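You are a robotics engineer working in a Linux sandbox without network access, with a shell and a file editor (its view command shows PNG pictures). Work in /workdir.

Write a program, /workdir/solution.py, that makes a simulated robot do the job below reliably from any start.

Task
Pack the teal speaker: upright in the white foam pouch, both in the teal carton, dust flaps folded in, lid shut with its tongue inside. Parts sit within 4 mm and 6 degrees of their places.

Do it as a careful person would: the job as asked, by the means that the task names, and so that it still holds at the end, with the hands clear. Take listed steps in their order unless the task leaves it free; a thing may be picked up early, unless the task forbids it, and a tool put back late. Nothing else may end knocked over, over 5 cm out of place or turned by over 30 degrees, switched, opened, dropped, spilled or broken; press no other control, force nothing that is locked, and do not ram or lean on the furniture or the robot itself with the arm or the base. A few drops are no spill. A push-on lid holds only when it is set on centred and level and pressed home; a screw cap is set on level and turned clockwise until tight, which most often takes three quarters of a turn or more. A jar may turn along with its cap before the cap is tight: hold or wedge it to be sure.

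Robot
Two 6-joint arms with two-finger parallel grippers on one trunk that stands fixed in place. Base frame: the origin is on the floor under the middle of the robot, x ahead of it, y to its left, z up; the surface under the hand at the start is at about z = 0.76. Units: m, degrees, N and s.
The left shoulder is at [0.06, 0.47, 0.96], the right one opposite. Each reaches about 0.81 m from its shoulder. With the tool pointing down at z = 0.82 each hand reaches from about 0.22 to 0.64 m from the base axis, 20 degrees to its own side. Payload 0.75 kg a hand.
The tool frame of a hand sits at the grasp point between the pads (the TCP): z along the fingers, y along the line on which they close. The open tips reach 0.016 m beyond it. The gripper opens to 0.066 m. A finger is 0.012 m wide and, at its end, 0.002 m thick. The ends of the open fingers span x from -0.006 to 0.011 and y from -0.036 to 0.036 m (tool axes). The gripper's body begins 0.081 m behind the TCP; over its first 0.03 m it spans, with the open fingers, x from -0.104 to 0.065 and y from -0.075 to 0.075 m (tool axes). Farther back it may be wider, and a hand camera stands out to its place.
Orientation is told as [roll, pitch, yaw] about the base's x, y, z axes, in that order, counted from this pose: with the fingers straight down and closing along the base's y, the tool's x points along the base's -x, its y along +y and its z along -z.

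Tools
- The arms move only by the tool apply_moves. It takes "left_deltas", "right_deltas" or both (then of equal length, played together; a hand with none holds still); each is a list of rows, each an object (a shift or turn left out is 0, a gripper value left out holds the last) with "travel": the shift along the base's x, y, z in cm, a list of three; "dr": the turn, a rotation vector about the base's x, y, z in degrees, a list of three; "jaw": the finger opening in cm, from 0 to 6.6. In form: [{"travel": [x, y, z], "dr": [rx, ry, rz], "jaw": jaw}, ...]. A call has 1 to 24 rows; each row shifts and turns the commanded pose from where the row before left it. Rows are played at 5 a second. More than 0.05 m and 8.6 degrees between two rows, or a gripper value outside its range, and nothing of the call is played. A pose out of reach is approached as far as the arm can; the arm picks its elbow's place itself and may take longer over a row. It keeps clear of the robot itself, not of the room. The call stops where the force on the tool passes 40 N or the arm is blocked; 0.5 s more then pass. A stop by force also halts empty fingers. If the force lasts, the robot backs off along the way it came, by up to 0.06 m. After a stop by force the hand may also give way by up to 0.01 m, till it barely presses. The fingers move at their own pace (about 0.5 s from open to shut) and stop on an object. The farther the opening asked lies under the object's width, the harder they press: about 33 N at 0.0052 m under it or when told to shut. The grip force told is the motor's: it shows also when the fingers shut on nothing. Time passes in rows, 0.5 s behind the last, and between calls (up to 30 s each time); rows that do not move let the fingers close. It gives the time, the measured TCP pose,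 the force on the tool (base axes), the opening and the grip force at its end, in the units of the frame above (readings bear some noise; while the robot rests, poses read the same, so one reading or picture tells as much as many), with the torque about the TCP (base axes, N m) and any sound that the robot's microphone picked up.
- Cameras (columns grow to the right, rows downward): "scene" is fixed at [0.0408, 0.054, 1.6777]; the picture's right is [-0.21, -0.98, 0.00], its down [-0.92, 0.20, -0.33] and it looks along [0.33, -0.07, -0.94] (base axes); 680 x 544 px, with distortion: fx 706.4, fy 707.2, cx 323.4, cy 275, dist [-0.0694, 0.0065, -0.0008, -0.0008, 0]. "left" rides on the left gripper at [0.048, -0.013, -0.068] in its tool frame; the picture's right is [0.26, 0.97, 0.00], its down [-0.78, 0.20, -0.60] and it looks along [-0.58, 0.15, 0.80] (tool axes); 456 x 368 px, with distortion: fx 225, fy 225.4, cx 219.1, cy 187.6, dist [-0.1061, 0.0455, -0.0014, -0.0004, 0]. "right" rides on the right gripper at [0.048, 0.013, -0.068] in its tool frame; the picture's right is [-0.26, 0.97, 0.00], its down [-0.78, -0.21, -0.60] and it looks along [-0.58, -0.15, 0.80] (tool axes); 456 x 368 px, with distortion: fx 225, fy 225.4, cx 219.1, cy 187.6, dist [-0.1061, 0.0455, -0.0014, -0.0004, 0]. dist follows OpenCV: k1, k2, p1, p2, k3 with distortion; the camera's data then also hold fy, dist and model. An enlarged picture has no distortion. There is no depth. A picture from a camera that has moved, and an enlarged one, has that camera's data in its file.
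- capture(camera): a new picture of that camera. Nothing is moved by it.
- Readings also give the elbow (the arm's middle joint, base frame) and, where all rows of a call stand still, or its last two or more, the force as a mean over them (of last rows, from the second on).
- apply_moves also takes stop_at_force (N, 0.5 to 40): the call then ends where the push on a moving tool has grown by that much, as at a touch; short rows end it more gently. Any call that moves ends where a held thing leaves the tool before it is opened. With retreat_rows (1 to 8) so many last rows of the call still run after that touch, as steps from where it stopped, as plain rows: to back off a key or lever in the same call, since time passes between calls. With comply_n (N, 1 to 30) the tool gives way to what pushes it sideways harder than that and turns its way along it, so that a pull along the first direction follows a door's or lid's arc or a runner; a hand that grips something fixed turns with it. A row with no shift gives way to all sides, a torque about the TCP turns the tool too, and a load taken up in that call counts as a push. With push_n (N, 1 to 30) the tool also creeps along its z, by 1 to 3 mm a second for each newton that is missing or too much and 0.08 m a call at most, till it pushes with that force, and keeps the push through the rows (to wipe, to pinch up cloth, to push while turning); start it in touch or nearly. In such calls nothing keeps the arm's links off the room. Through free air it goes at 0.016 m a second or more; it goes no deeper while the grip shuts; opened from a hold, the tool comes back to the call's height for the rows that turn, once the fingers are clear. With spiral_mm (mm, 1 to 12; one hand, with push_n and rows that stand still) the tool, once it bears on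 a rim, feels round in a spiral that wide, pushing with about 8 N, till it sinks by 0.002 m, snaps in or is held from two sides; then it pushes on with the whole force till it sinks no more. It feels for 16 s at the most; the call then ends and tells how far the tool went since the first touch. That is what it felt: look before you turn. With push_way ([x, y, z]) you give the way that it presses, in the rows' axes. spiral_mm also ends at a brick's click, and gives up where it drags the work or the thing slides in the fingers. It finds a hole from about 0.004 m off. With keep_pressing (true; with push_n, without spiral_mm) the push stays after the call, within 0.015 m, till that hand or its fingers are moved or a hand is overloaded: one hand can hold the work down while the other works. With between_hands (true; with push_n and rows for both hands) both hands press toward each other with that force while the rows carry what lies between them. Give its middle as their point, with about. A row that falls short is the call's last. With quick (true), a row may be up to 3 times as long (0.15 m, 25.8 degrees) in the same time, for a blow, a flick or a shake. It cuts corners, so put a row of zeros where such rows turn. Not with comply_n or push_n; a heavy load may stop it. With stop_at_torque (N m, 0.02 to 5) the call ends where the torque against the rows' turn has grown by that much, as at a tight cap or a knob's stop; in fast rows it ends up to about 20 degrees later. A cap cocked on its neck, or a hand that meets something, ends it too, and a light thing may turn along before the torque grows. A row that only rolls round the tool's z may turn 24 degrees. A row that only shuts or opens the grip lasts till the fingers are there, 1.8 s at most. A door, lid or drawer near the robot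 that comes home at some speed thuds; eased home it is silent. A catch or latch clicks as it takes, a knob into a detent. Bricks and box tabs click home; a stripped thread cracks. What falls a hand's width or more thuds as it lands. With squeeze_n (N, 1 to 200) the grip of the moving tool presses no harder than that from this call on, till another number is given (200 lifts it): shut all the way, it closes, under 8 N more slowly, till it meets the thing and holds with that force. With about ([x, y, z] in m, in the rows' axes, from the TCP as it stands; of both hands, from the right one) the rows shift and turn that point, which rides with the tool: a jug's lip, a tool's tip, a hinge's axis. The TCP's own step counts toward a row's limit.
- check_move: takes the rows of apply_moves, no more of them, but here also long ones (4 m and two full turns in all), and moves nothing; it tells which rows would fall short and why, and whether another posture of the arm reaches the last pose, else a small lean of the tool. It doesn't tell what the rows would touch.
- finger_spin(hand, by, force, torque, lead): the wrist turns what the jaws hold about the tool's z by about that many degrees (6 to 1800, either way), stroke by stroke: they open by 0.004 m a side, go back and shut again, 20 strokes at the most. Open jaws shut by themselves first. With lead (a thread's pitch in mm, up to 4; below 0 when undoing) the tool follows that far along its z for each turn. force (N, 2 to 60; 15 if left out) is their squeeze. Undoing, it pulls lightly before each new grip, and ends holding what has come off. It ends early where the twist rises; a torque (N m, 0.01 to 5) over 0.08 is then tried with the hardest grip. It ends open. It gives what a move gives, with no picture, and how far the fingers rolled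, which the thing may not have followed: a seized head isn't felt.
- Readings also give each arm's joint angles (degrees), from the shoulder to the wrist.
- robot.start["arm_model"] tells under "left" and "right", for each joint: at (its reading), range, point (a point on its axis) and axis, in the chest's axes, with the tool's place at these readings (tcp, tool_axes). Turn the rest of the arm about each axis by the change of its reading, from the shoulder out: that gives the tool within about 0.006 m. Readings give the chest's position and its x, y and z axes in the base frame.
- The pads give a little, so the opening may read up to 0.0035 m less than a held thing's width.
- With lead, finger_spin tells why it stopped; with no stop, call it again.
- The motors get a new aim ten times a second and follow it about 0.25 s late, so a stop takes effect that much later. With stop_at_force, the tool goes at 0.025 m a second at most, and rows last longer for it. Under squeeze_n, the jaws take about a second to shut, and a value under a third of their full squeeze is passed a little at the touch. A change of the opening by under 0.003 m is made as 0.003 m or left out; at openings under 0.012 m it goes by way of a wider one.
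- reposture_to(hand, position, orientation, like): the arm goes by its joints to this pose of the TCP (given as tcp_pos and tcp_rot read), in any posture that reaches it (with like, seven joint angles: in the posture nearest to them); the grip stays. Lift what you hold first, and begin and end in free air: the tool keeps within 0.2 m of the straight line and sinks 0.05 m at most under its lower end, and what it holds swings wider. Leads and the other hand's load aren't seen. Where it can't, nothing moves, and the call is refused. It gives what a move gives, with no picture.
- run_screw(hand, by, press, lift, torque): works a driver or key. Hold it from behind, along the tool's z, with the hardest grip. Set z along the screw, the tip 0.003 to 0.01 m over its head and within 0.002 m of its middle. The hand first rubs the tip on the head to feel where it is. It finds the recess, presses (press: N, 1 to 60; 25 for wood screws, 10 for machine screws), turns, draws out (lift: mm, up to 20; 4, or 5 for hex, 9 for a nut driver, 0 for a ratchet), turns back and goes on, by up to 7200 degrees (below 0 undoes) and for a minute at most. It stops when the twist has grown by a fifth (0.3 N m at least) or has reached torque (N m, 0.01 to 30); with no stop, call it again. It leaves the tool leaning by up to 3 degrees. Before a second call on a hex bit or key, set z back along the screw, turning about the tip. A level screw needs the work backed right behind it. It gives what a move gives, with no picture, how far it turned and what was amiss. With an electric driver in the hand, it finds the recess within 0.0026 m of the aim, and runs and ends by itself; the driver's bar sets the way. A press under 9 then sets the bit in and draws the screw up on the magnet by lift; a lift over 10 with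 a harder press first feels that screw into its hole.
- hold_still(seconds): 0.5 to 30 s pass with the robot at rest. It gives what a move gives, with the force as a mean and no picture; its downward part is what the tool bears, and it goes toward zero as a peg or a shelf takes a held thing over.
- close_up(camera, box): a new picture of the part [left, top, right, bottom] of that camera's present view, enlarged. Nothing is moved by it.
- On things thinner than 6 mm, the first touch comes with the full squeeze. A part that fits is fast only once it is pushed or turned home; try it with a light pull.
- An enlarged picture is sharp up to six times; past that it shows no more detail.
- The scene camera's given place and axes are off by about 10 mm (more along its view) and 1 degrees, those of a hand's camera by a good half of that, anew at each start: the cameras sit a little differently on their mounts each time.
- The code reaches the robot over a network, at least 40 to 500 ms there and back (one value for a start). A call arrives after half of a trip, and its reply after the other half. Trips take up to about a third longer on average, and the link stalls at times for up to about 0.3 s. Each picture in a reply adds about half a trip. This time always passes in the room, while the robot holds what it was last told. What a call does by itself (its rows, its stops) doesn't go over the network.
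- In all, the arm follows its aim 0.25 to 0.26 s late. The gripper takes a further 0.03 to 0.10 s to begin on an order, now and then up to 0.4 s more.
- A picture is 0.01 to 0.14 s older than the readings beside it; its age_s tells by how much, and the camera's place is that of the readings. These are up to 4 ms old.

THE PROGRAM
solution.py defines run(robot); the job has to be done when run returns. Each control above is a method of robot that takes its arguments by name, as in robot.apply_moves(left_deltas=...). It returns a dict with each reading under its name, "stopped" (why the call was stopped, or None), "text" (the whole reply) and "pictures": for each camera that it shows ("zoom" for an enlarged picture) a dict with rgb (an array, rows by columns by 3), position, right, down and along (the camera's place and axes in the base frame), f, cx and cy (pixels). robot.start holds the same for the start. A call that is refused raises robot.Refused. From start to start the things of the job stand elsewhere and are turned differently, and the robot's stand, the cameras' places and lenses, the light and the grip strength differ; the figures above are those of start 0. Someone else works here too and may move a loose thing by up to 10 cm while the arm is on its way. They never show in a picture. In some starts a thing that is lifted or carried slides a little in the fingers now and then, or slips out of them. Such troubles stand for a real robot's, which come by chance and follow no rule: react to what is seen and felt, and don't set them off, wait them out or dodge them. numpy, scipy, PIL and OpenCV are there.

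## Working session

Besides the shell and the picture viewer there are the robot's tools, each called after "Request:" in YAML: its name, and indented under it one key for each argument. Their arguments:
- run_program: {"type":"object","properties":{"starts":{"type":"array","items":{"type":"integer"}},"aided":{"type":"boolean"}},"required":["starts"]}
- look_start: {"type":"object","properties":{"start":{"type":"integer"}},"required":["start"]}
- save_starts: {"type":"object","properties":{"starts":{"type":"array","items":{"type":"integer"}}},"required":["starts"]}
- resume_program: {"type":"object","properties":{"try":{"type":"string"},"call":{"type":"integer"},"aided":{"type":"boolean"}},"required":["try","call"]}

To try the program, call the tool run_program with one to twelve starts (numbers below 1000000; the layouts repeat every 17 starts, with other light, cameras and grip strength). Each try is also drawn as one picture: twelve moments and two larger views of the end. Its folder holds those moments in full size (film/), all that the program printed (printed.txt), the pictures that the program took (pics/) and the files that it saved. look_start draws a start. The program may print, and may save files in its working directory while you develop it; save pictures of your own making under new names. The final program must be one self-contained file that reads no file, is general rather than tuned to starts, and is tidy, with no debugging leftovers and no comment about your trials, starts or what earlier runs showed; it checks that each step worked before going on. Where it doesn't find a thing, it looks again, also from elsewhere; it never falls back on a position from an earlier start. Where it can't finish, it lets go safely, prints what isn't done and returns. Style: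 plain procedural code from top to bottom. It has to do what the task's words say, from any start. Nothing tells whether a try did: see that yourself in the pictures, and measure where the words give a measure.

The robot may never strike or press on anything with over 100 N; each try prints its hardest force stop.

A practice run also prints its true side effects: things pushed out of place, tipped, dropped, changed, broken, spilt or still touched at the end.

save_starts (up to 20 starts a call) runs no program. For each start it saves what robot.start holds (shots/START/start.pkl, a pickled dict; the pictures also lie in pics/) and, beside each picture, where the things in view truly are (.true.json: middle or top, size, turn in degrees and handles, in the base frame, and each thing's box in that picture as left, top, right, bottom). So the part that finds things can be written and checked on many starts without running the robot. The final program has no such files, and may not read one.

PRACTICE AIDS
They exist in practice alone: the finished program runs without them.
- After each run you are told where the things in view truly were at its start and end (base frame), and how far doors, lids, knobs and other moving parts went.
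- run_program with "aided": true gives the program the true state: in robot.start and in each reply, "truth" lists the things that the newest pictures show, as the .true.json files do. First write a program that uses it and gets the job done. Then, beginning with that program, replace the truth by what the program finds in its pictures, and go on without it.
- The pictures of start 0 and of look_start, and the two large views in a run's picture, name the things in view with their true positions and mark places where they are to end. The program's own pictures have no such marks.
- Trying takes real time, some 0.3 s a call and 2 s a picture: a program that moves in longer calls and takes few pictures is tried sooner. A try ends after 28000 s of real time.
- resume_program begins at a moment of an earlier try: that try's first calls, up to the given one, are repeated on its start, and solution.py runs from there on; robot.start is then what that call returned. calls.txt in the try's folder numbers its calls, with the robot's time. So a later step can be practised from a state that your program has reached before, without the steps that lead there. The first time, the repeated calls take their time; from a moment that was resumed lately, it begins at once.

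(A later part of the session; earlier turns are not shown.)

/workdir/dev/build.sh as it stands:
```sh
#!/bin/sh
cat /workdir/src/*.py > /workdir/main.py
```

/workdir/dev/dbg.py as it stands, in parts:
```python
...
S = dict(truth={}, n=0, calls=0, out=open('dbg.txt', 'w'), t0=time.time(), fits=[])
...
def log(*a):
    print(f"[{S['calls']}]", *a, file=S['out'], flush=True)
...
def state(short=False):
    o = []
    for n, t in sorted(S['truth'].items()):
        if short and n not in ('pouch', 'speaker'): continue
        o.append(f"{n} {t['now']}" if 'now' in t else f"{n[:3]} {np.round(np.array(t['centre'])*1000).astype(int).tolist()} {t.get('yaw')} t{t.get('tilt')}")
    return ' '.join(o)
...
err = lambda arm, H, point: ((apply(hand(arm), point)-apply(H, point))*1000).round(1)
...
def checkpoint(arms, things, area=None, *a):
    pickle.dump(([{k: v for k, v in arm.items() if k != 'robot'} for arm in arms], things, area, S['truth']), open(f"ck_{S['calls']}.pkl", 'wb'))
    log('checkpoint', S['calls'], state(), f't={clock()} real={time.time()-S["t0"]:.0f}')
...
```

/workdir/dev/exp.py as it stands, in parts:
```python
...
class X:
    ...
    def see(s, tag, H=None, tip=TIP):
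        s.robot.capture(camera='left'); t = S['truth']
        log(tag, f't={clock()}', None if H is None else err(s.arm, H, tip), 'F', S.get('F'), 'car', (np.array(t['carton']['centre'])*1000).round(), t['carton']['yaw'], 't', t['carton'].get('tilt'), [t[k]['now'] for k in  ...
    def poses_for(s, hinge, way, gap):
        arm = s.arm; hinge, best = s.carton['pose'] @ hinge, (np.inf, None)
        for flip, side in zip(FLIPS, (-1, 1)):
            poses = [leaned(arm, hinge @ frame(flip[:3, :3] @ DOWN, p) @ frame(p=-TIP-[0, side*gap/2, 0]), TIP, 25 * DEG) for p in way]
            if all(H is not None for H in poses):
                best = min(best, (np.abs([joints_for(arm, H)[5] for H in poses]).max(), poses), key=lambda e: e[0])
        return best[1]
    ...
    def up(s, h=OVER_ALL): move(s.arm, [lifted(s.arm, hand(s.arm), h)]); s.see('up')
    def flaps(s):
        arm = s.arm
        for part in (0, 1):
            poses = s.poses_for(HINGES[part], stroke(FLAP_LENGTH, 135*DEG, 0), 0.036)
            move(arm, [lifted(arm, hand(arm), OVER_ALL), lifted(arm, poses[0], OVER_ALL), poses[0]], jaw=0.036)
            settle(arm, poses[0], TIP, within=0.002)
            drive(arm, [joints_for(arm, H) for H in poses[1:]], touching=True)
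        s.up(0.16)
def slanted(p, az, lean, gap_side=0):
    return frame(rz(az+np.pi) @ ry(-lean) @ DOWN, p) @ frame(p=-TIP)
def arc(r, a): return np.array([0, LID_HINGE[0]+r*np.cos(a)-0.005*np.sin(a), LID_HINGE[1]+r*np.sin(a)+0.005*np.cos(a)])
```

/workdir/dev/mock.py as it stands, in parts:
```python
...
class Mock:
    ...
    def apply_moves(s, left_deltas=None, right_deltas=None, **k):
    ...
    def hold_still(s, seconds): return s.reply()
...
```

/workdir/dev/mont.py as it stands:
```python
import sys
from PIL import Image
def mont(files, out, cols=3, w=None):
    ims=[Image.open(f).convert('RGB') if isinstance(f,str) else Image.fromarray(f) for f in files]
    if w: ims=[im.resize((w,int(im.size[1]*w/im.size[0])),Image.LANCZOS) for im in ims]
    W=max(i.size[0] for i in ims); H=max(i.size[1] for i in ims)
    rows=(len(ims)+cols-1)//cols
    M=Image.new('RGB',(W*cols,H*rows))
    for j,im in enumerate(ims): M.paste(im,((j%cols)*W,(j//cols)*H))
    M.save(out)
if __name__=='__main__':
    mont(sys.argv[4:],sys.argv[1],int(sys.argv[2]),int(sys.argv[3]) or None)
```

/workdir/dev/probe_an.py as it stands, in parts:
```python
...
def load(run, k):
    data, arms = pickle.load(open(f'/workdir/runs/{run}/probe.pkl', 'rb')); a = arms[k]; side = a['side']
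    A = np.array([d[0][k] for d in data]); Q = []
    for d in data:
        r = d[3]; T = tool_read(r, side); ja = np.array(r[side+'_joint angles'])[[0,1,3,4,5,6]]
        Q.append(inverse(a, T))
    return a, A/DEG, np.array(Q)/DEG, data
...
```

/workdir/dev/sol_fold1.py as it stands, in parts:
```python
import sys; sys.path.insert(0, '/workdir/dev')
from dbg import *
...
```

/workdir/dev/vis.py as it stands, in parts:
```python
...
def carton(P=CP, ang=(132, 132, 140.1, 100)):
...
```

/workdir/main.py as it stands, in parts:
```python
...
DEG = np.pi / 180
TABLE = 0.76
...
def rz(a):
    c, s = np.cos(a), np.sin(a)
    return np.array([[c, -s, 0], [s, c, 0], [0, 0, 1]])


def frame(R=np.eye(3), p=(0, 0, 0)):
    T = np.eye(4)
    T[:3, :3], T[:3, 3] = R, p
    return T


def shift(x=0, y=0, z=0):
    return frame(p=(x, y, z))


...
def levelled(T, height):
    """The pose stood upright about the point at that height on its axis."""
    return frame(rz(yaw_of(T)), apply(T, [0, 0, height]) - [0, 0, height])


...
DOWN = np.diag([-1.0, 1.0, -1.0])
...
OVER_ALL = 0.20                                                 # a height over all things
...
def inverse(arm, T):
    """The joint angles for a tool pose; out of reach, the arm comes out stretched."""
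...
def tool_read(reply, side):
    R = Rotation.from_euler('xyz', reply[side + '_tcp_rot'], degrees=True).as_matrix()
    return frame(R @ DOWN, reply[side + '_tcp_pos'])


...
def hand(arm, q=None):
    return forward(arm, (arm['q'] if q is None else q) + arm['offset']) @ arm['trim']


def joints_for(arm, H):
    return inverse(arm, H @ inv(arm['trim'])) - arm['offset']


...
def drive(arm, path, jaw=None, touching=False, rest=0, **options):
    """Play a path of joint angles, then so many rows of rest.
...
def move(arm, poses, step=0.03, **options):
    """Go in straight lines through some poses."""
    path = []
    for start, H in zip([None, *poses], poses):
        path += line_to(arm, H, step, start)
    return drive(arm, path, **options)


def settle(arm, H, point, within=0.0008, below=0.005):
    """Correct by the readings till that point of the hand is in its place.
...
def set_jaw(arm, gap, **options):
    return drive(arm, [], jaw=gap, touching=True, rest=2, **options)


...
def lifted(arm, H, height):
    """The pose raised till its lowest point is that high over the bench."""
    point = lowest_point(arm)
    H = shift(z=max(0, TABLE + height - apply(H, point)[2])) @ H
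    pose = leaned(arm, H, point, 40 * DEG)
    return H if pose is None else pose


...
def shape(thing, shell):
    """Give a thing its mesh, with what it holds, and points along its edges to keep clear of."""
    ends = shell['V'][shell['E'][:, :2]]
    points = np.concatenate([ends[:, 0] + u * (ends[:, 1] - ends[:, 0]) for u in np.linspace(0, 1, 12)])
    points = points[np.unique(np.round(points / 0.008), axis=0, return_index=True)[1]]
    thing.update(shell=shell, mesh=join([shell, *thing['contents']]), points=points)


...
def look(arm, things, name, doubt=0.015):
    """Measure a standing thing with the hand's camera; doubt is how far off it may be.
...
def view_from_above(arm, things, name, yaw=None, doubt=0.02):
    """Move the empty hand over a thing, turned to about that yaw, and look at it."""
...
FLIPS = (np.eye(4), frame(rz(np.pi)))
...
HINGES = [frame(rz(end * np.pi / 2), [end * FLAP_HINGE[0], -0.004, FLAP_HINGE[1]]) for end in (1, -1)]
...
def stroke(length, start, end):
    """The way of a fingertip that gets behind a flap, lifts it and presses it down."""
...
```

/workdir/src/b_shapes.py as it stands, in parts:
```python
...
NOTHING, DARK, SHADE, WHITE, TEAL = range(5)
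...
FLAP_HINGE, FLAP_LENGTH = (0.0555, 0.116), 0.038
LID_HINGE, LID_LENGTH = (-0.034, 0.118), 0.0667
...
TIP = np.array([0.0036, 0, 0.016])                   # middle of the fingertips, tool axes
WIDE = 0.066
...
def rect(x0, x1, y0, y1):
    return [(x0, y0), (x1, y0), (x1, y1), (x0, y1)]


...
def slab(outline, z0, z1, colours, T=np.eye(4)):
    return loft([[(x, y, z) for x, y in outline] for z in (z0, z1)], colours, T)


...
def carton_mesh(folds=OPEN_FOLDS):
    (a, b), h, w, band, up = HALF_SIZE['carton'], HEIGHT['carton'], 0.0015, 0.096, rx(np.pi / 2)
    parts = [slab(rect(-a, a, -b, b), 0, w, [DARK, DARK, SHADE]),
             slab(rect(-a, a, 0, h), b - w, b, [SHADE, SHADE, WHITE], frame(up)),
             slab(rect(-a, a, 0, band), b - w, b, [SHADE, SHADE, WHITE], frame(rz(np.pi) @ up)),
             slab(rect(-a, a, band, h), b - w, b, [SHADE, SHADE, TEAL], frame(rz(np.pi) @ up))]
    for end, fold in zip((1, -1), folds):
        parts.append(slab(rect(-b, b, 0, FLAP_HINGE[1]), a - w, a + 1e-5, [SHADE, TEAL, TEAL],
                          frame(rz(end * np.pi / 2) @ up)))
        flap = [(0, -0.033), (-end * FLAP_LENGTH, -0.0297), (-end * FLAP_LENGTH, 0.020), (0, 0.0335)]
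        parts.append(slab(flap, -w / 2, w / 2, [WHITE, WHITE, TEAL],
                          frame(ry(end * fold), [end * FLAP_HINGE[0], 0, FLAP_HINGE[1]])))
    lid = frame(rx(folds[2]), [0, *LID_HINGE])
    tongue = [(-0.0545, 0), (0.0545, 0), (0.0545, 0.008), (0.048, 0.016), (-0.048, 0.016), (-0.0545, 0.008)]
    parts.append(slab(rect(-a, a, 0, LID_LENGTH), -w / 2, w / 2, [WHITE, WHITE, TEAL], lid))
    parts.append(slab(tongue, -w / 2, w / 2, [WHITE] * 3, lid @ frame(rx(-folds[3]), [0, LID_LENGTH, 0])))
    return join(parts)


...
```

View /tmp/m.png

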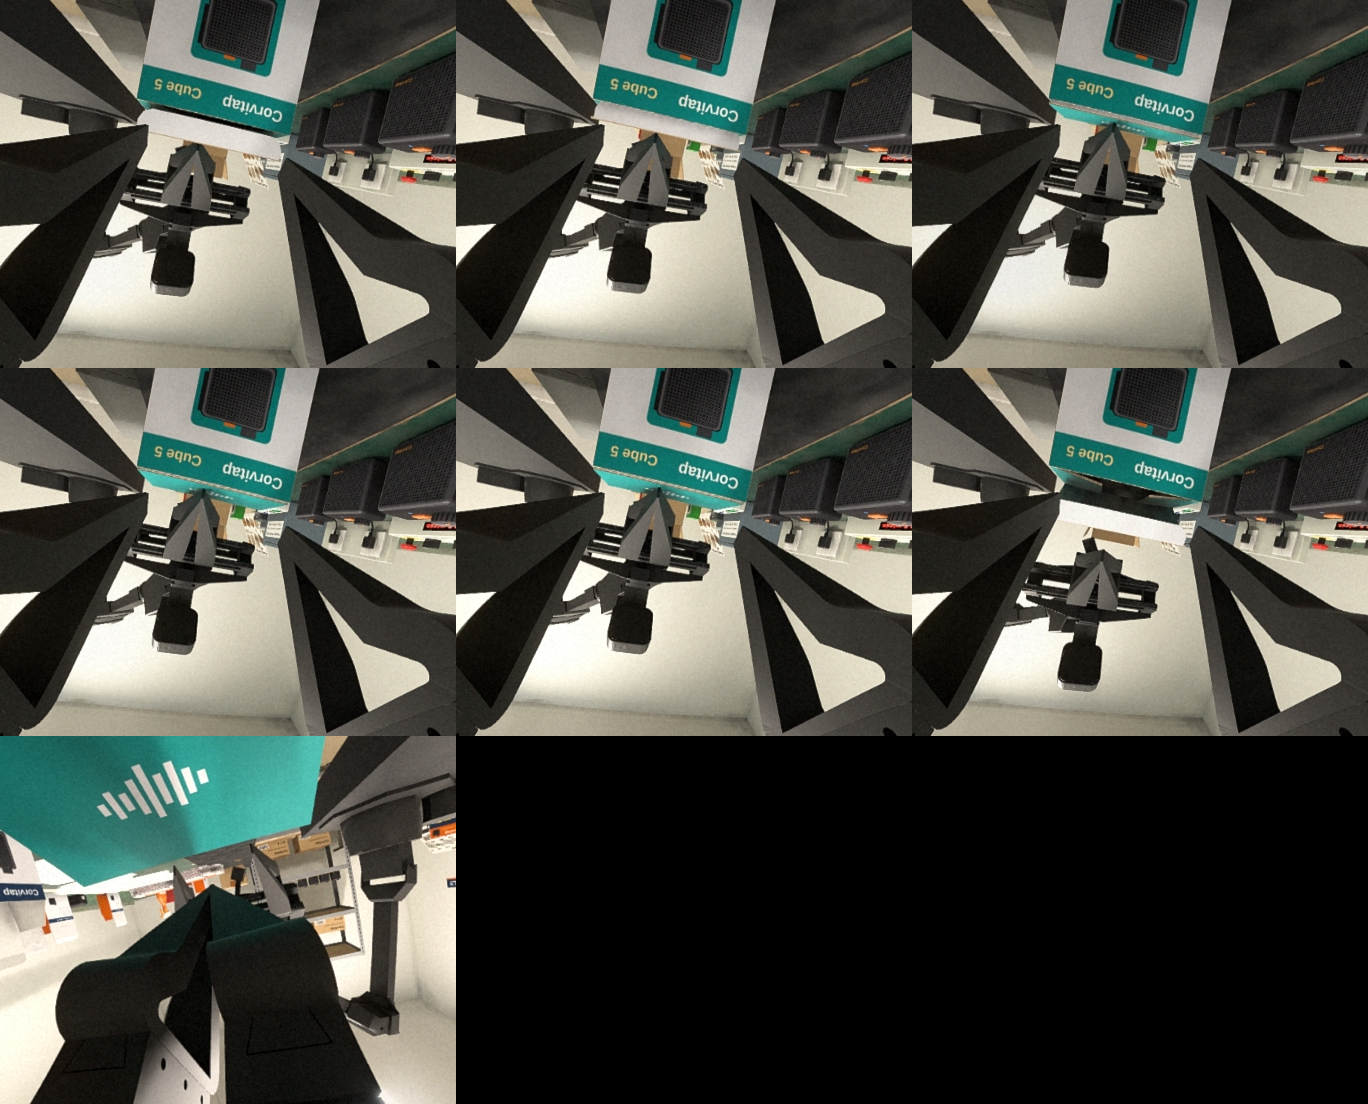

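```bash
cd /workdir; tail -32 runs/016_start5/dbg.txt; python3 - <<'E'
import pickle
s=pickle.load(open('/workdir/shots/0/start.pkl','rb'))
print(s.keys()); print(s['text'][:3000])
E
```

```text
[165]   ! apply_moves None heard: thud
[167] up t=324.9 None F None car [358. 148. 819.] 25.0 t 0 [42.2, 41.8, 152.4, 100.4]
[169] behind t=330.2 [-0.9  2.8 -3.1] F None car [358. 148. 819.] 25.0 t 0 [42.2, 41.8, 152.4, 100.4]
[172] up t=336.7 None F None car [358. 148. 819.] 25.0 t 0 [42.4, 42.0, 100.9, 100.4]
[175]   settle [-1.8  0.2 -3.5] turn [ 0.5  0.6 -0.1]
[176]   ! apply_moves None heard: thud
[177] hold t=348.1 [1.2 0.7 0.9] F None car [358. 148. 819.] 25.0 t 0 [-0.0, 1.1, 101.1, 100.5]
[177] checkpoint 177 car [358, 148, 819] 25.0 t0 f+ -0.0 f- 1.1 lid 101.1 pou [355, 147, 809] 23.0 t0 spe [353, 148, 816] 21.0 t0 tongue 100.5 t=348.1 real=172
[180]   settle [ -5.7  -2.5 -13.4] [-0.8 -1.8 -2.2] turn [-0.3  0.7 -0.1]
[181] pusher t=356.9 None F None car [358. 148. 819.] 25.0 t 0 [-0.0, 0.8, 101.6, 100.5]
[183] push 80 [-0.1  0.2 -1.2] t=360.8 None F [-6.1, -9.4, 0.3] car [358. 148. 819.] 25.0 t 0 [-0.0, 0.7, 80.2, 100.5]
[185] push 70 [ 0.3  0.6 -1.8] t=362.9 None F [-6.2, -9.9, 0.5] car [358. 148. 819.] 25.0 t 0 [-0.0, 0.7, 70.5, 100.5]
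[187] released t=365.4 None F [-6.2, -9.9, 0.5] car [358. 148. 819.] 25.0 t 0 [21.8, 21.8, 70.3, 100.5]
[189] push 64 [ 4.4 -0.7 -1.6] t=367.4 None F [-6.4, -9.7, 1.2] car [357. 149. 819.] 25.0 t 1 [21.7, 21.7, 70.2, 100.5]
[190]   ! apply_moves None heard: thud
[192] push 60 [ 1.5  1.  -2. ] t=371.3 None F [-6.0, -8.3, 1.4] car [357. 148. 819.] 25.0 t 0 [-0.0, 0.7, 60.6, 100.5]
[194] released t=373.7 None F [-6.0, -8.3, 1.4] car [357. 148. 819.] 25.0 t 0 [13.9, 13.9, 60.4, 100.5]
[196] push 54 [ 1.   0.2 -1.1] t=375.6 None F [-5.6, -8.5, 1.6] car [357. 148. 819.] 25.0 t 0 [11.3, 11.3, 54.6, 100.5]
[197]   ! apply_moves None heard: thud
[199] push 50 [ 4.5 -1.3  1.6] t=379.4 None F [-7.2, -13.3, 3.6] car [358. 148. 819.] 25.0 t 0 [-0.0, 0.4, 55.5, 110.0]
[200]   ! apply_moves None heard: thud
[201] released t=381.9 None F [-7.2, -13.3, 3.6] car [358. 148. 819.] 25.0 t 0 [10.2, 10.2, 51.5, 29.3]
[203] push 44 [ 3.3 -0.8 -0.8] t=383.8 None F [-6.2, -11.8, 2.3] car [358. 148. 819.] 25.0 t 0 [8.6, 8.6, 46.1, -0.0]
[206] push 30 [ 0.3 -0.3 -2. ] t=388.2 None F [-7.3, -9.9, 2.1] car [358. 149. 819.] 25.0 t 0 [4.6, 4.6, 26.9, 22.4]
[208] push 20 [ 0.3 -0.7 -1.5] t=390.3 None F [-4.2, -6.4, 2.7] car [358. 149. 819.] 25.0 t 0 [3.1, 3.1, 17.0, 22.6]
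[210] push 12 [-0.4 -0.2 -1.9] t=392.4 None F [-6.0, -10.4, 2.5] car [358. 149. 819.] 25.0 t 0 [1.8, 1.8, 8.1, 22.7]
[212] push 6 [ 0.7 -0.1 -1.5] t=394.3 None F [-4.4, -7.4, 1.2] car [358. 149. 819.] 25.0 t 0 [1.0, 1.0, 2.4, 22.8]
[213]   ! apply_moves None heard: thud
[214] push 0 [-0.5  1.1  1.8] t=396.2 None F [-3.3, -6.1, 4.1] car [358. 149. 819.] 25.0 t 0 [0.6, 0.6, -0.0, 0.4]
[216] push -4 [0.1 2.3 5.4] t=398.1 None F [-3.3, -6.6, 5.5] car [358. 149. 819.] 25.0 t 0 [0.6, 0.6, -0.0, 0.4]
[218] end t=400.3 None F [-3.3, -6.6, 5.5] car [358. 149. 819.] 25.0 t 0 [5.5, 5.5, 31.9, 20.3]
[218] checkpoint 218 car [358, 149, 819] 25.0 t0 f+ 5.5 f- 5.5 lid 31.9 pou [355, 148, 809] 23.0 t0 spe [353, 148, 816] 21.0 t0 tongue 20.3 t=400.3 real=368
dict_keys(['stopped', 'text', 'clock', 'left_tcp_pos', 'left_tcp_rot', 'left_force', 'left_wrist_torque', 'left_grip_width', 'left_finger_force', 'left_joint angles', 'left_elbow', 'right_tcp_pos', 'right_tcp_rot', 'right_force', 'right_wrist_torque', 'right_grip_width', 'right_finger_force', 'right_joint angles', 'right_elbow', 'chest position', 'chest axes', 'pictures', 'arm_model'])
clock: 0.0
left_tcp_pos: [0.4019, 0.2325, 1.0039]
left_tcp_rot: [0.7, 1.0, -0.1]
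left_force: [0.5, 0.4, 0.6]
left_wrist_torque: [0.02, -0.03, -0.03]
left_grip_width: 0.066
left_finger_force: 0.1
left_joint angles: [34.8, 12.5, 0.0, 84.5, 0.0, 84.3, 34.6]
left_elbow: [0.161, 0.3999, 1.24]
right_tcp_pos: [0.3317, -0.1204, 1.0033]
right_tcp_rot: [-1.0, 0.8, 0.3]
right_force: [0.5, 0.0, 0.0]
right_wrist_torque: [0.03, 0.03, 0.0]
right_grip_width: 0.066
right_finger_force: 0.0
right_joint angles: [52.2, 17.8, 0.0, 76.9, 0.0, 86.6, 51.8]
right_elbow: [0.1509, -0.353, 1.2279]
chest position: [-0.0, -0.0, 0.96]
chest axes: [[1.0, 0.0, 0.0], [0.0, 1.0, 0.0], [0.0, 0.0, 1.0]]
```

```bash
cd /workdir
cat > solution.py <<'E'
import sys; sys.path.insert(0, '/workdir/dev')
from exp import *
def run(robot):
    x = X(robot, '017_start5', 223); L, R = x.arms; carton = x.carton; robot = x.robot
    CL, CR = pickle.load(open('/workdir/runs/017_start5/poses.pkl', 'rb'))
    CL = shift(y=-0.008) @ CL
    move(R, [shift(y=-0.15, z=0.03) @ hand(R)])
    top = lambda a, r=0.058: CL @ frame(DOWN, arc(r, a*DEG)) @ frame(p=-TIP)
    move(L, [shift(z=0.06) @ hand(L), shift(z=0.03) @ top(31), top(40)], jaw=0); settle(L, top(40), TIP, within=0.002)
    for force, secs in ((8, 1), (18, 1), (30, 1)):
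        r = drive(L, [joints_for(L, top(a)) for a in np.linspace(36, -3, 10)], touching=True); S['F'] = r['left_force']; x.see('down', top(0))
        r = robot.apply_moves(left_deltas=[{}]*14, push_n=force); S['F'] = r['left_force']; log(r['text'][-400:].replace('\n', ' | ') if force == 8 else '')
        tool = tool_read(r, 'left'); L.update(q=inverse(L, tool)); x.see(f'pressed {force}', top(0))
        r = robot.hold_still(seconds=0.5); log('still', r['left_force'])
        r = robot.apply_moves(left_deltas=[dict(travel=[0, 0, 0.5])]*10)
        tool = tool_read(r, 'left'); L.update(q=inverse(L, tool), aim=tool); x.see('released', top(0))
        if S['truth']['lid']['now'] < 10: break
        move(L, [top(40)]); settle(L, top(40), TIP, within=0.002)
    checkpoint(x.arms, x.things)
E
```

```text
(no output)
```

Request:
resume_program:
  try: "017_start5"
  call: 223
  aided: true

```text
start 5: the program ran to its end; ended at 461 s after 30 calls; force stops 0; side effects: gift tuck is still touched; picture: runs/018_start5/film.png
truly, at the start (base frame, m): teal carton middle [0.398, 0.143, 0.819], turned 32.0 degrees; white foam pouch middle [0.481, -0.149, 0.805], turned -92.0 degrees; teal speaker middle [0.348, -0.042, 0.808], turned 95.0 degrees; left teal dust flap middle [0.456, 0.177, 0.889], turned to 132.0 degrees (shut 0.0, open 90.0); right teal dust flap middle [0.342, 0.106, 0.889], turned to 132.0 degrees (shut 0.0, open 90.0); tongue of the teal carton middle [0.44, 0.076, 0.926], turned to 100.0 degrees (shut 90.0, open 0.0); teal carton lid middle [0.429, 0.093, 0.899], turned to 140.1 degrees (shut 0.0, open 90.0); power key middle [0.612, -0.064, 0.846], slid to -0.0 (shut 0.0, open 0.002); volume knob middle [0.613, -0.037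, 0.85], turned to 60.0 degrees (shut 0.0, open 120.0); volume knob middle [0.615, -0.157, 0.85], turned to 60.0 degrees (shut 0.0, open 120.0); volume knob middle [0.604, 0.083, 0.85], turned to 60.0 degrees (shut 0.0, open 120.0); carrying strap middle [0.605, -0.106, 0.809], turned to -0.0 degrees (shut 0.0, open 180.0); power key middle [0.617, -0.184, 0.846], slid to -0.0 (shut 0.0, open 0.002); portable speaker middle [0.61, -0.061, 0.802], turned -96.0 degrees; right dust flap middle [0.671, 0.268, 0.894], turned to 90.0 degrees (shut 0.0, open 90.0); power key middle [0.607, 0.056, 0.846], slid to -0.0 (shut 0.0, open 0.002)
truly, at the end (base frame, m): teal carton middle [0.378, 0.06, 0.819], turned 0.0 degrees; tongue of the teal carton middle [0.377, 0.091, 0.881], turned to 100.5 degrees (shut 90.0, open 0.0); teal carton lid middle [0.378, 0.058, 0.883], turned to 9.1 degrees (shut 0.0, open 90.0); right teal dust flap middle [0.339, 0.058, 0.877], turned to 1.9 degrees (shut 0.0, open 90.0); volume knob middle [0.604, 0.083, 0.85], turned to 60.0 degrees (shut 0.0, open 120.0); power key middle [0.607, 0.056, 0.846], slid to -0.0 (shut 0.0, open 0.002); portable speaker middle [0.605, 0.059, 0.802], turned -86.0 degrees; carrying strap middle [0.608, 0.014, 0.809], turned to -0.0 degrees (shut 0.0, open 180.0); volume knob middle [0.613, -0.037, 0.85], turned to 60.0 degrees (shut 0.0, open 120.0); power key middle [0.612, -0.064, 0.846], slid to -0.0 (shut 0.0, open 0.002); volume knob middle [0.615, -0.157, 0.85], turned to 60.0 degrees (shut 0.0, open 120.0); carrying strap middle [0.605, -0.106, 0.809], turned to -0.0 degrees (shut 0.0, open 180.0); portable speaker middle [0.61, -0.061, 0.802], turned -96.0 degrees; left dust flap middle [0.673,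 0.156, 0.894], turned to 90.0 degrees (shut 0.0, open 90.0); power key middle [0.617, -0.184, 0.846], slid to -0.0 (shut 0.0, open 0.002); portable speaker middle [0.615, -0.181, 0.802], turned -87.0 degrees
truly, parts that move: left teal dust flap turns from 0 (shut) to 90 (open) degrees: 132 at the start, -0 to 133.2 on the way, 1.9 at the end; right teal dust flap turns from 0 (shut) to 90 (open) degrees: 132 at the start, -0 to 133.1 on the way, 1.9 at the end; tongue of the teal carton turns from 90 (shut) to 0 (open) degrees: 100 at the start, 100 to 100.5 on the way, 100.5 at the end; teal carton lid turns from 0 (shut) to 90 (open) degrees: 140.1 at the start, -0 to 152.8 on the way, 9.1 at the end; power key slides from 0 (shut) to 2 (open) mm: -0 at the start, -0 to -0 on the way, -0 at the end; volume knob turns from 0 (shut) to 120 (open) degrees: 60 at the start, 60 to 60 on the way, 60 at the end; volume knob turns from 0 (shut) to 120 (open) degrees: 60 at the start, 60 to 60 on the way, 60 at the end; volume knob turns from 0 (shut) to 120 (open) degrees: 60 at the start, 60 to 60 on the way, 60 at the end
```

```bash
cd /workdir; cat runs/018_start5/dbg.txt; cat runs/018_start5/calls.txt | tail -32
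```

```text
[227]   settle [-4.5 -5.2 -3.8] [ 0.8  0.5 -4.8] turn [0.3 0.1 0. ]
[229] down t=418.7 [-0.5 -0.8 -3.2] F [0.4, 0.1, 2.5] car [374.  64. 819.] 1.0 t 0 [0.7, 0.7, 0.5, 100.5]
[230]  | right_mean force: [3.26, 2.99, -1.7] | right_wrist_torque: [0.0, 0.08, -0.11] | right_grip_width: 0.0 | right_finger_force: 18.3 | right_joint angles: [36.0, 13.2, 0.0, 110.1, 81.2, 45.9, -111.8] | right_elbow: [0.162, -0.3959, 1.239] | left joints allow a turn about the tool's z of: [220.0, -120.0] | chest position: [-0.0002, 0.0001, 0.96] | chest axes: [[1.0, 0.0, 0.0002], [0.0, 1.0, 0.0], [-0.0002, 0.0, 1.0]]
[231] pressed 8 t=423.0 [-0.3 -1.2 -4. ] F [0.2, -1.2, 10.5] car [374.  64. 819.] 1.0 t 0 [0.6, 0.6, -0.0, 100.5]
[232] still [0.0, -0.5, 11.7]
[234] released t=427.9 [-2.6  1.7 23.5] F [0.2, -1.2, 10.5] car [374.  64. 819.] 0.0 t 0 [4.2, 4.2, 24.4, 100.5]
[237]   settle [ 3.8 -4.8 14.2] [ 1.4 -2.2  5.8] [-0.3  0.9  1.6] turn [ 0.2 -0.1  0.2]
[239] down t=435.4 [1.3 1.6 0.6] F [0.3, -2.0, 2.8] car [374.  64. 819.] 0.0 t 0 [1.1, 1.1, 3.7, 100.5]
[240]   ! apply_moves None heard: thud
[240] 
[241] pressed 18 t=439.6 [ 2.8  0.7 -4.1] F [-4.0, 5.3, 19.4] car [375.  63. 819.] 0.0 t 0 [0.6, 0.6, -0.0, 100.5]
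[242] still [-2.7, 2.6, 18.6]
[244] released t=444.5 [-0.   5.3 14.1] F [-4.0, 5.3, 19.4] car [375.  63. 819.] 0.0 t 0 [2.8, 2.8, 15.5, 100.5]
[246]   settle [ 1.8 -2.6  0.9] [-0.4 -0.9  1.1] turn [-0.2  0.4 -0.1]
[248] down t=450.9 [-0.8  1.6 -2.3] F [0.8, -2.2, 2.4] car [375.  63. 819.] 0.0 t 0 [0.8, 0.8, 1.1, 100.5]
[249]   ! apply_moves None heard: thud
[249] 
[250] pressed 30 t=455.2 [ 1.9 -1.4 -4.6] F [-4.6, 5.1, 33.1] car [377.  60. 819.] 0.0 t 0 [0.6, 0.6, -0.0, 100.5]
[251] still [-5.4, 5.5, 31.7]
[253] released t=460.2 [-1.5  6.4  2.8] F [-4.6, 5.1, 33.1] car [378.  60. 819.] 0.0 t 0 [1.9, 1.9, 9.0, 100.5]
[253] checkpoint 253 car [378, 60, 819] 0.0 t0 f+ 1.9 f- 1.9 lid 9.0 pou [375, 60, 809] -2.0 t0 spe [374, 61, 816] -3.0 t0 tongue 100.5 t=460.2 real=601
222 403.0 s capture
223 403.6 s capture
224 406.3 s apply_moves
225 412.0 s apply_moves
226 414.5 s apply_moves
227 415.8 s apply_moves
228 418.7 s apply_moves
229 419.1 s capture
230 423.0 s apply_moves
231 423.4 s capture
232 425.0 s hold_still
233 427.9 s apply_moves
234 428.2 s capture
235 429.9 s apply_moves
236 431.2 s apply_moves
237 432.5 s apply_moves
238 435.4 s apply_moves
239 435.8 s capture
240 439.6 s apply_moves
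241 440.0 s capture
242 441.6 s hold_still
243 444.5 s apply_moves
244 444.9 s capture
245 446.7 s apply_moves
246 448.1 s apply_moves
247 450.9 s apply_moves
248 451.3 s capture
249 455.2 s apply_moves
250 455.6 s capture
251 457.2 s hold_still
252 460.2 s apply_moves
253 460.6 s capture
```

View /workdir/runs/018_start5/film.png

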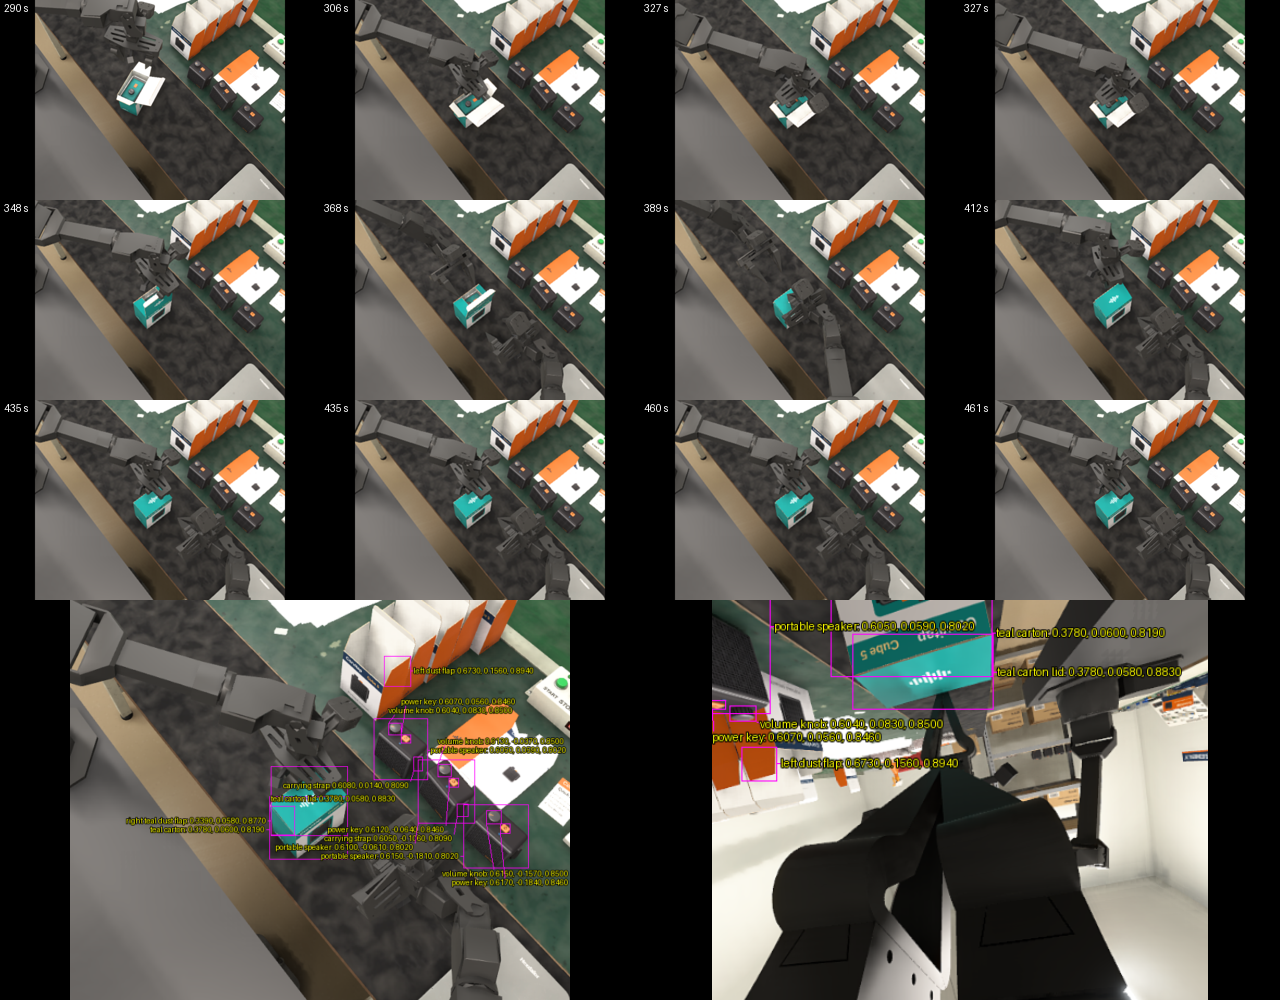

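```bash
cd /workdir
cut -c1-170 runs/014_start5/dbg.txt; echo; cut -c1-170 runs/015_start5/dbg.txt
```

```text
[159]   settle [-2.9  0.7 -1.7] [-1.7 -1.5 -2.2] [ 0.1 -0.3 -2.2] turn [-0.   0.2  0.2]
[160] start None F None car [358. 148. 819.] 25.0 t 0 [133.1, 133.0, 152.2, 100.4]
[162] flap0 [ 1.5 -0.   2. ] F [6.9, -5.9, -1.5] car [358. 148. 819.] 25.0 t 0 [90.9, 133.0, 152.3, 100.4]
[164] flap0 [0.8 0.6 0.9] F [2.7, -1.7, 0.2] car [358. 148. 819.] 25.0 t 0 [43.3, 133.0, 152.3, 100.4]
[165]   ! apply_moves None heard: thud
[166] flap0 [ 1.2 -0.   2.4] F [1.9, 0.6, 4.5] car [358. 148. 819.] 25.0 t 0 [-0.0, 133.0, 152.3, 100.4]
[168] held None F [1.9, 0.6, 4.5] car [358. 148. 819.] 25.0 t 0 [-0.0, 133.0, 152.4, 100.4]
[170] up None F [1.9, 0.6, 4.5] car [358. 148. 819.] 25.0 t 0 [35.6, 133.0, 152.5, 100.4]
[171]   settle [-0.2  0.6 -0.6] turn [-0.2 -0.2 -0. ]
[172] start None F [1.9, 0.6, 4.5] car [358. 148. 819.] 25.0 t 0 [35.6, 133.0, 152.5, 100.4]
[174] flap1 [0.4 1.  0.5] F [-5.4, 4.9, -0.7] car [358. 148. 819.] 25.0 t 0 [35.7, 85.3, 152.5, 100.4]
[176] flap1 [1.9 0.2 1.2] F [-2.2, 1.9, 1.0] car [358. 148. 819.] 25.0 t 0 [35.9, 38.1, 152.5, 100.5]
[177]   ! apply_moves None heard: thud
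[178] flap1 [0.1 1.4 2.5] F [-0.4, -0.5, 6.6] car [358. 148. 819.] 25.0 t 0 [36.0, -0.0, 152.6, 100.5]
[180] up None F [-0.4, -0.5, 6.6] car [358. 148. 819.] 25.0 t 0 [36.1, 41.0, 152.7, 100.5]
[180] checkpoint 180 car [358, 148, 819] 25.0 t0 f+ 36.1 f- 41.0 lid 152.7 pou [355, 147, 809] 23.0 t0 spe [353, 148, 816] 21.0 t0 tongue 100.5 t=329.5 real=842
[184]   settle [ 2.3  2.4 -2.8] [ 2.6  1.9 -2.6] [ 1.8  1.8 -2.5] [-0.4  0.4 -2.2] turn [ 0.1 -0.4 -0.2]
[185] start None F [-0.4, -0.5, 6.6] car [358. 148. 819.] 25.0 t 0 [36.3, 41.2, 170.0, 100.5]
[187] lid [-2.5 -3.1 -0.3] F [5.8, -8.6, -1.4] car [357. 148. 819.] 25.0 t 0 [36.4, 41.4, 147.9, 100.5]
[189] lid [-2.1 -3.  -0.5] F [6.6, -8.1, -1.4] car [357. 148. 819.] 25.0 t 0 [36.5, 41.5, 128.7, 100.5]
[191] lid [-1.2 -3.6  0.3] F [6.1, -8.7, -0.9] car [357. 148. 819.] 25.0 t 0 [36.6, 41.6, 116.2, 100.5]
[193] lid [-0.9 -4.   1.9] F [6.3, -7.1, 0.6] car [357. 148. 819.] 25.0 t 0 [36.7, 41.7, 102.2, 100.5]
[195] lid [-1.6 -3.3  2.1] F [5.9, -7.8, -0.2] car [357. 148. 819.] 25.0 t 0 [36.8, 41.8, 92.2, 100.5]
[197] lid [-1.6 -3.8  2.1] F [4.4, -7.4, 0.8] car [357. 148. 819.] 25.0 t 0 [36.8, 41.9, 79.8, 100.5]
[199] lid [-1.2 -4.7  3.6] F [5.0, -7.2, 0.0] car [356. 151. 821.] 25.0 t 4 [36.9, 41.8, 79.0, 100.5]
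[201] lid [-1.6 -4.9  5.2] F [5.6, -7.3, 0.7] car [354. 156. 823.] 25.0 t 8 [37.0, 41.6, 79.0, 100.5]
[203] lid [-2.  -3.9  5.2] F [5.2, -6.4, 0.1] car [351. 161. 825.] 25.0 t 13 [37.1, 41.4, 79.0, 100.5]
[205] lid [-1.6 -3.4  5.5] F [5.0, -6.6, -0.5] car [349. 166. 827.] 25.0 t 18 [37.2, 41.3, 79.0, 100.5]
[207] lid [-2.  -4.   2.2] F [-0.2, -1.1, 2.9] car [346. 172. 828.] 25.0 t 23 [37.3, 41.4, 86.0, 100.5]
[209] lid [-1.4 -2.6  2.2] F [-1.0, -1.1, 3.5] car [344. 177. 828.] 25.0 t 27 [37.4, 41.5, 88.5, 100.5]
[211] up None F [-1.0, -1.1, 3.5] car [357. 148. 819.] 25.0 t 0 [37.3, 41.4, 92.1, 100.6]
[211] checkpoint 211 car [357, 148, 819] 25.0 t0 f+ 37.3 f- 41.4 lid 92.1 pou [355, 145, 809] 25.0 t0 spe [355, 144, 816] 24.0 t0 tongue 100.6 t=366.8 real=1062

[159]   settle [-2.7  1.4 -1.6] [-1.1 -1.6 -1.7] [-0.7  0.4 -1.9] turn [-0.2  0.5  0.3]
[160]   ! apply_moves None heard: thud
[162]   settle [ 0.1 -2.3  0.5] [-0.9  1.2  0.4] turn [-0.2  0.2  0.2]
[163]   ! apply_moves None heard: thud
[165] up t=315.4 None F None car [358. 148. 819.] 25.0 t 0 [42.5, 42.2, 152.4, 100.4]
[168]   settle [ 1.9 -0.4 -0. ] [-0.2  1.1 -1.7] [ 0.1  0.5 -1.6] turn [ 0.3  0.4 -0.1]
[169]   ! apply_moves None heard: thud, thud
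[170] down t=322.2 [-0.7  0.4  3.1] F None car [358. 148. 819.] 25.0 t 0 [-0.0, -0.0, 152.4, 100.4]
[173] after 5 t=330.6 None F None car [358. 148. 819.] 25.0 t 0 [35.0, 35.0, 152.5, 100.5]
[174]   ! apply_moves None heard: thud, thud
[175] down t=333.3 [0.1 0.9 3.1] F None car [358. 148. 819.] 25.0 t 0 [-0.0, -0.0, 152.6, 100.5]
[178] after 15 t=351.7 None F None car [358. 148. 819.] 25.0 t 0 [34.5, 34.5, 152.8, 100.5]
[179]   ! apply_moves None heard: thud, thud
[180] down t=354.4 [ 0.2 -0.4  3.4] F None car [358. 148. 819.] 25.0 t 0 [-0.0, -0.0, 152.9, 100.5]
[183] after 30 t=387.8 None F None car [358. 148. 819.] 25.0 t 0 [34.4, 34.4, 153.4, 100.5]
[184]   ! apply_moves None heard: thud, thud
[185] down t=390.6 [ 0.3 -0.2  3.3] F None car [359. 147. 819.] 25.0 t 0 [-0.0, -0.0, 153.4, 100.5]
[188] after 30 t=424.0 None F None car [359. 147. 819.] 25.0 t 0 [34.4, 34.4, 154.0, 100.6]
[190] later t=435.5 None F None car [359. 147. 819.] 25.0 t 0 [34.4, 34.4, 154.0, 100.6]
[190] checkpoint 190 car [359, 147, 819] 25.0 t0 f+ 34.4 f- 34.4 lid 154.0 pou [356, 146, 809] 23.0 t0 spe [354, 147, 816] 21.0 t0 tongue 100.6 t=435.5 real=523
```

```bash
cd /workdir/runs/017_start5; python3 /workdir/dev/mont.py /tmp/m.png 3 600 fit_000.jpg fit_001.jpg fit_002.jpg fit_003.jpg fit_004.jpg fit_005.jpg
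```

```text
(no output)
```

View /tmp/m.png

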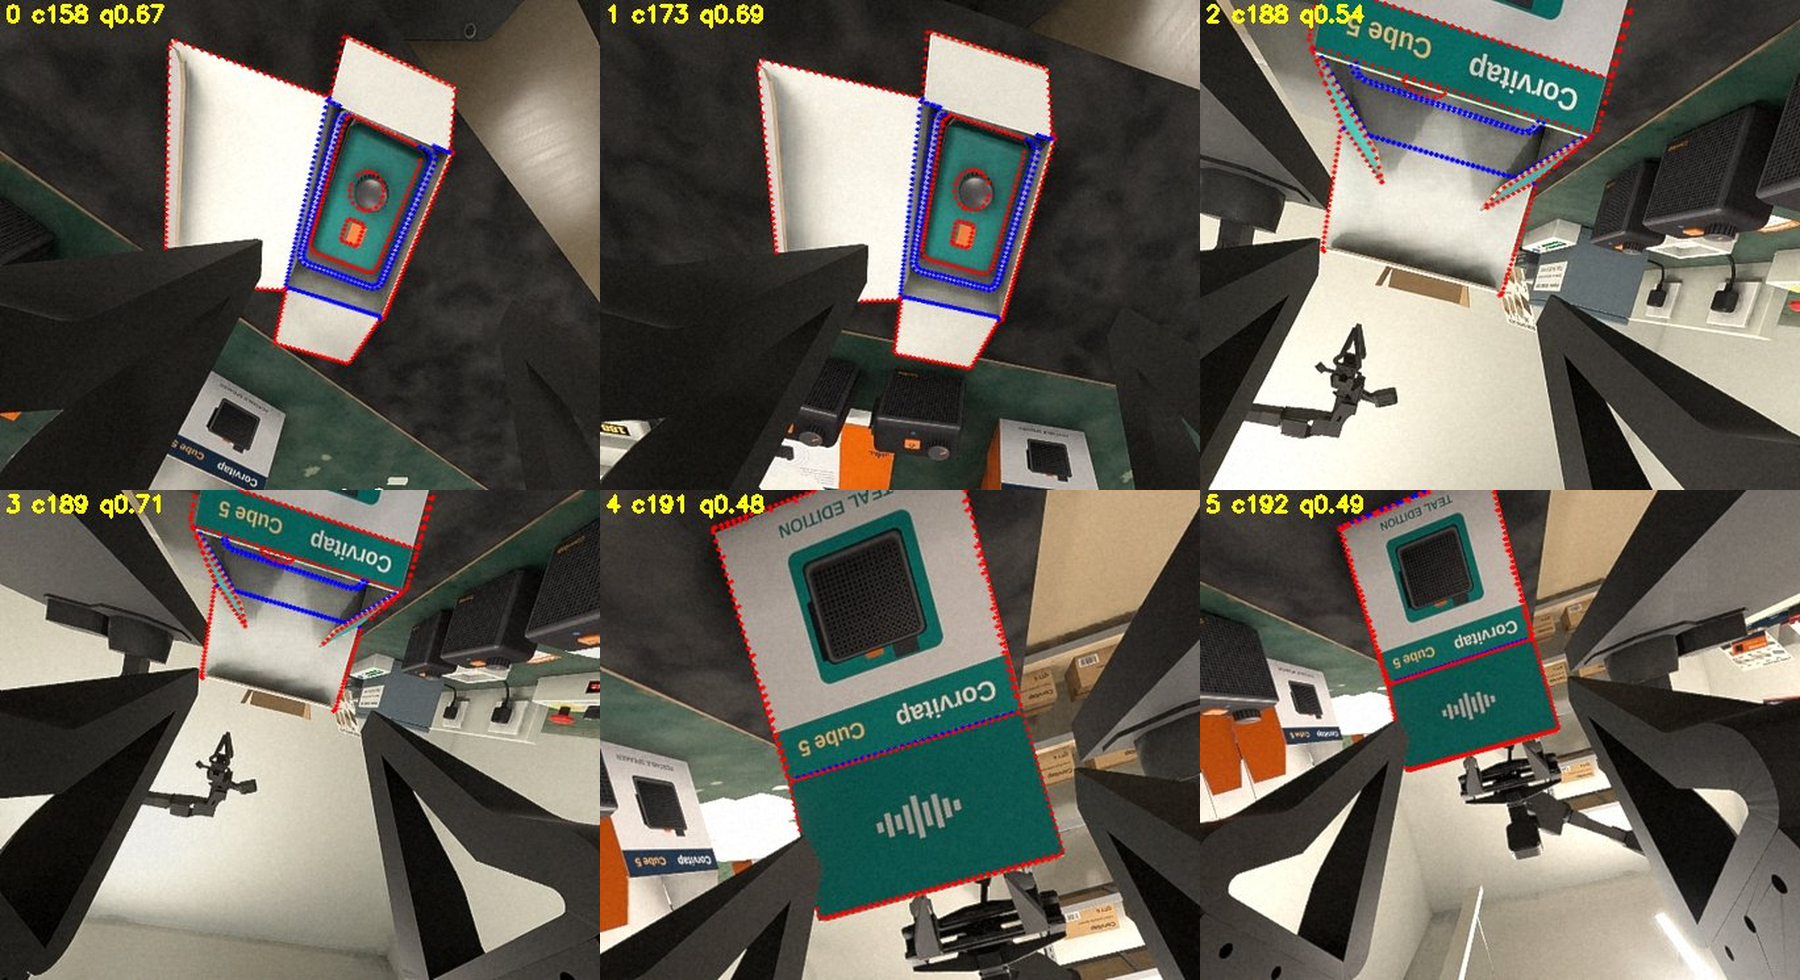

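```bash
cd /workdir; python3 - <<'E'
p='src/b_shapes.py'; s=open(p).read()
old=s[s.index("    parts = [slab(rect(-a, a, -b, b), 0, w"):s.index("        parts.append(slab(rect(-b, b, 0, FLAP_HINGE[1])")]
new='''    parts = [slab(rect(-a, a, -b, b), 0, w, [DARK, DARK, SHADE])]
    for end, fold in zip((1, -1), folds):
        wall = frame(rz((end + 1) * np.pi / 2) @ up)
        parts.append(slab(rect(-a, a, 0, band), b - w, b, [SHADE, SHADE, WHITE], wall))
        parts.append(slab(rect(-a, a, band, h), b - w, b, [SHADE, SHADE, TEAL], wall))
'''
open(p,'w').write(s.replace(old,new))
E
sh dev/build.sh
cat >> dev/exp.py <<'E'
def apex(a): return np.array([0, LID_HINGE[0]+LID_LENGTH*np.cos(a), LID_HINGE[1]+LID_LENGTH*np.sin(a)])
E
cat > solution.py <<'E'
import sys; sys.path.insert(0, '/workdir/dev')
from exp import *
def run(robot):
    x = X(robot); L, R = x.arms; carton = x.carton; robot = x.robot
    def folds(*f): carton['folds'] = np.array(f)*DEG; shape(carton, carton_mesh(carton['folds'])); carton['mesh'] = dict(carton['mesh'], E=carton['shell']['E'])
    now = lambda k: S['truth'][k]['now']
    folds(133, 133, 152.5, 100)
    view_from_above(L, x.things, 'carton')
    place = frame(rz(0), [0.36, 0.06, TABLE])
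    def vertical(p): return min((frame(f[:3, :3] @ DOWN, p) @ frame(p=-TIP) for f in FLIPS), key=lambda g: abs(joints_for(L, carton['pose'] @ g)[5]))
    grip = vertical([0, 0.03425, 0.103])
    over = lambda z: shift(z=z) @ carton['pose'] @ grip
    move(L, [over(0.025)], jaw=0.026); settle(L, over(0.025), TIP); move(L, [over(0)], step=0.012)
    set_jaw(L, 0, squeeze_n=20)
    move(L, [over(0.012), shift(z=0.012) @ place @ grip], step=0.012)
    move(L, [shift(z=-0.001) @ place @ grip], step=0.008, touching=True)
    carton['pose'] = levelled(hand(L) @ inv(grip), 0); carton['touches'] += 1
    set_jaw(L, 0.02); move(L, [shift(z=0.04) @ hand(L)], step=0.015, squeeze_n=200)
    view_from_above(L, x.things, 'carton'); log(state()); CL = carton['pose']
    grip = vertical(apex(152.5*DEG) + [0, 0, 0.002])
    move(L, [over(0.03)], jaw=0.036); settle(L, over(0.03), TIP); move(L, [over(0.002)], step=0.012); settle(L, over(0), TIP, below=0.002); x.see('at tongue', over(0))
    set_jaw(L, 0, squeeze_n=15); x.see('pinched'); robot.hold_still(seconds=2)
    set_jaw(L, 0.036); x.see('open'); x.up()
    x.flaps()
    poses = x.poses_for(HINGES[2], stroke(LID_LENGTH+0.004, (now('lid')-2)*DEG, 84*DEG), WIDE)
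    move(L, [lifted(L, poses[0], OVER_ALL+0.01), shift(y=-0.008, z=0.03) @ poses[0], shift(y=-0.008) @ poses[0]], jaw=WIDE)
    drive(L, [joints_for(L, H) for H in poses[1:]], touching=True); x.see('prefold'); x.up(0.22)
    folds(42, 42, now('lid'), now('tongue'))
    hold = lambda z, y=0.015: CL @ slanted([0, y, 0.1205+z], 90*DEG, 60*DEG)
    move(L, [hold(0.06, 0.10)], jaw=0.062)
    try: look(L, x.things, 'carton'); CL = carton['pose']
    except Trouble: pass
    CR = CL; push = lambda a, r=0.052: CR @ slanted(arc(r, a*DEG), -90*DEG, 60*DEG)
    move(R, [shift(y=-0.07, z=0.02) @ push(115)])
    try: look(R, x.things, 'carton'); CR = carton['pose']
    except Trouble: pass
    pickle.dump((CL, CR), open('poses.pkl', 'wb'))
    move(L, [hold(0.03)], step=0.015); settle(L, hold(0.03), TIP, within=0.002)
    move(L, [hold(0)], step=0.012, touching=True); x.see('hold', hold(0))
    move(R, [push(115)], jaw=0.0); settle(R, push(115), TIP, within=0.002)
    def go(a, b):
        r = drive(R, [joints_for(R, push(u)) for u in np.linspace(a, b, int(abs(a-b)/4)+2)[1:]], touching=True); S['F'] = r['right_force']
        x.see(f'push {b} {err(R, push(b), TIP)}')
    go(115, 48)
    move(L, [hold(0.008, 0.05), hold(0.008, 0.07)], step=0.015); x.see('released')
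    go(48, 20); checkpoint(x.arms, x.things)
    corner = TIP - [0.005, 0, 0]
    tuck = lambda y, z=0.1225: CL @ slanted([0, y+0.0025, z-0.0043], 90*DEG, 60*DEG)
    move(L, [tuck(0.047)], step=0.01); settle(L, tuck(0.047), TIP, below=0.001); x.see('before', tuck(0.047))
    for y in np.arange(0.040, 0.022, -0.0015):
        drive(L, [joints_for(L, tuck(y))], touching=True, rest=1); x.see(f'tuck {y*1000:.1f}', tuck(y))
        if now('tongue') > 97.5: break
    at = 20
    while now('lid') > 10.5 and at > 4:
        go(at, at-3); at -= 3
    move(L, [tuck(0.06)], step=0.01); x.see('away')
    go(at, -3); robot.hold_still(seconds=1)
    move(R, [shift(z=0.06) @ hand(R)]); x.see('end'); robot.hold_still(seconds=10); x.see('later')
    checkpoint(x.arms, x.things)
E
```

```text
(no output)
```

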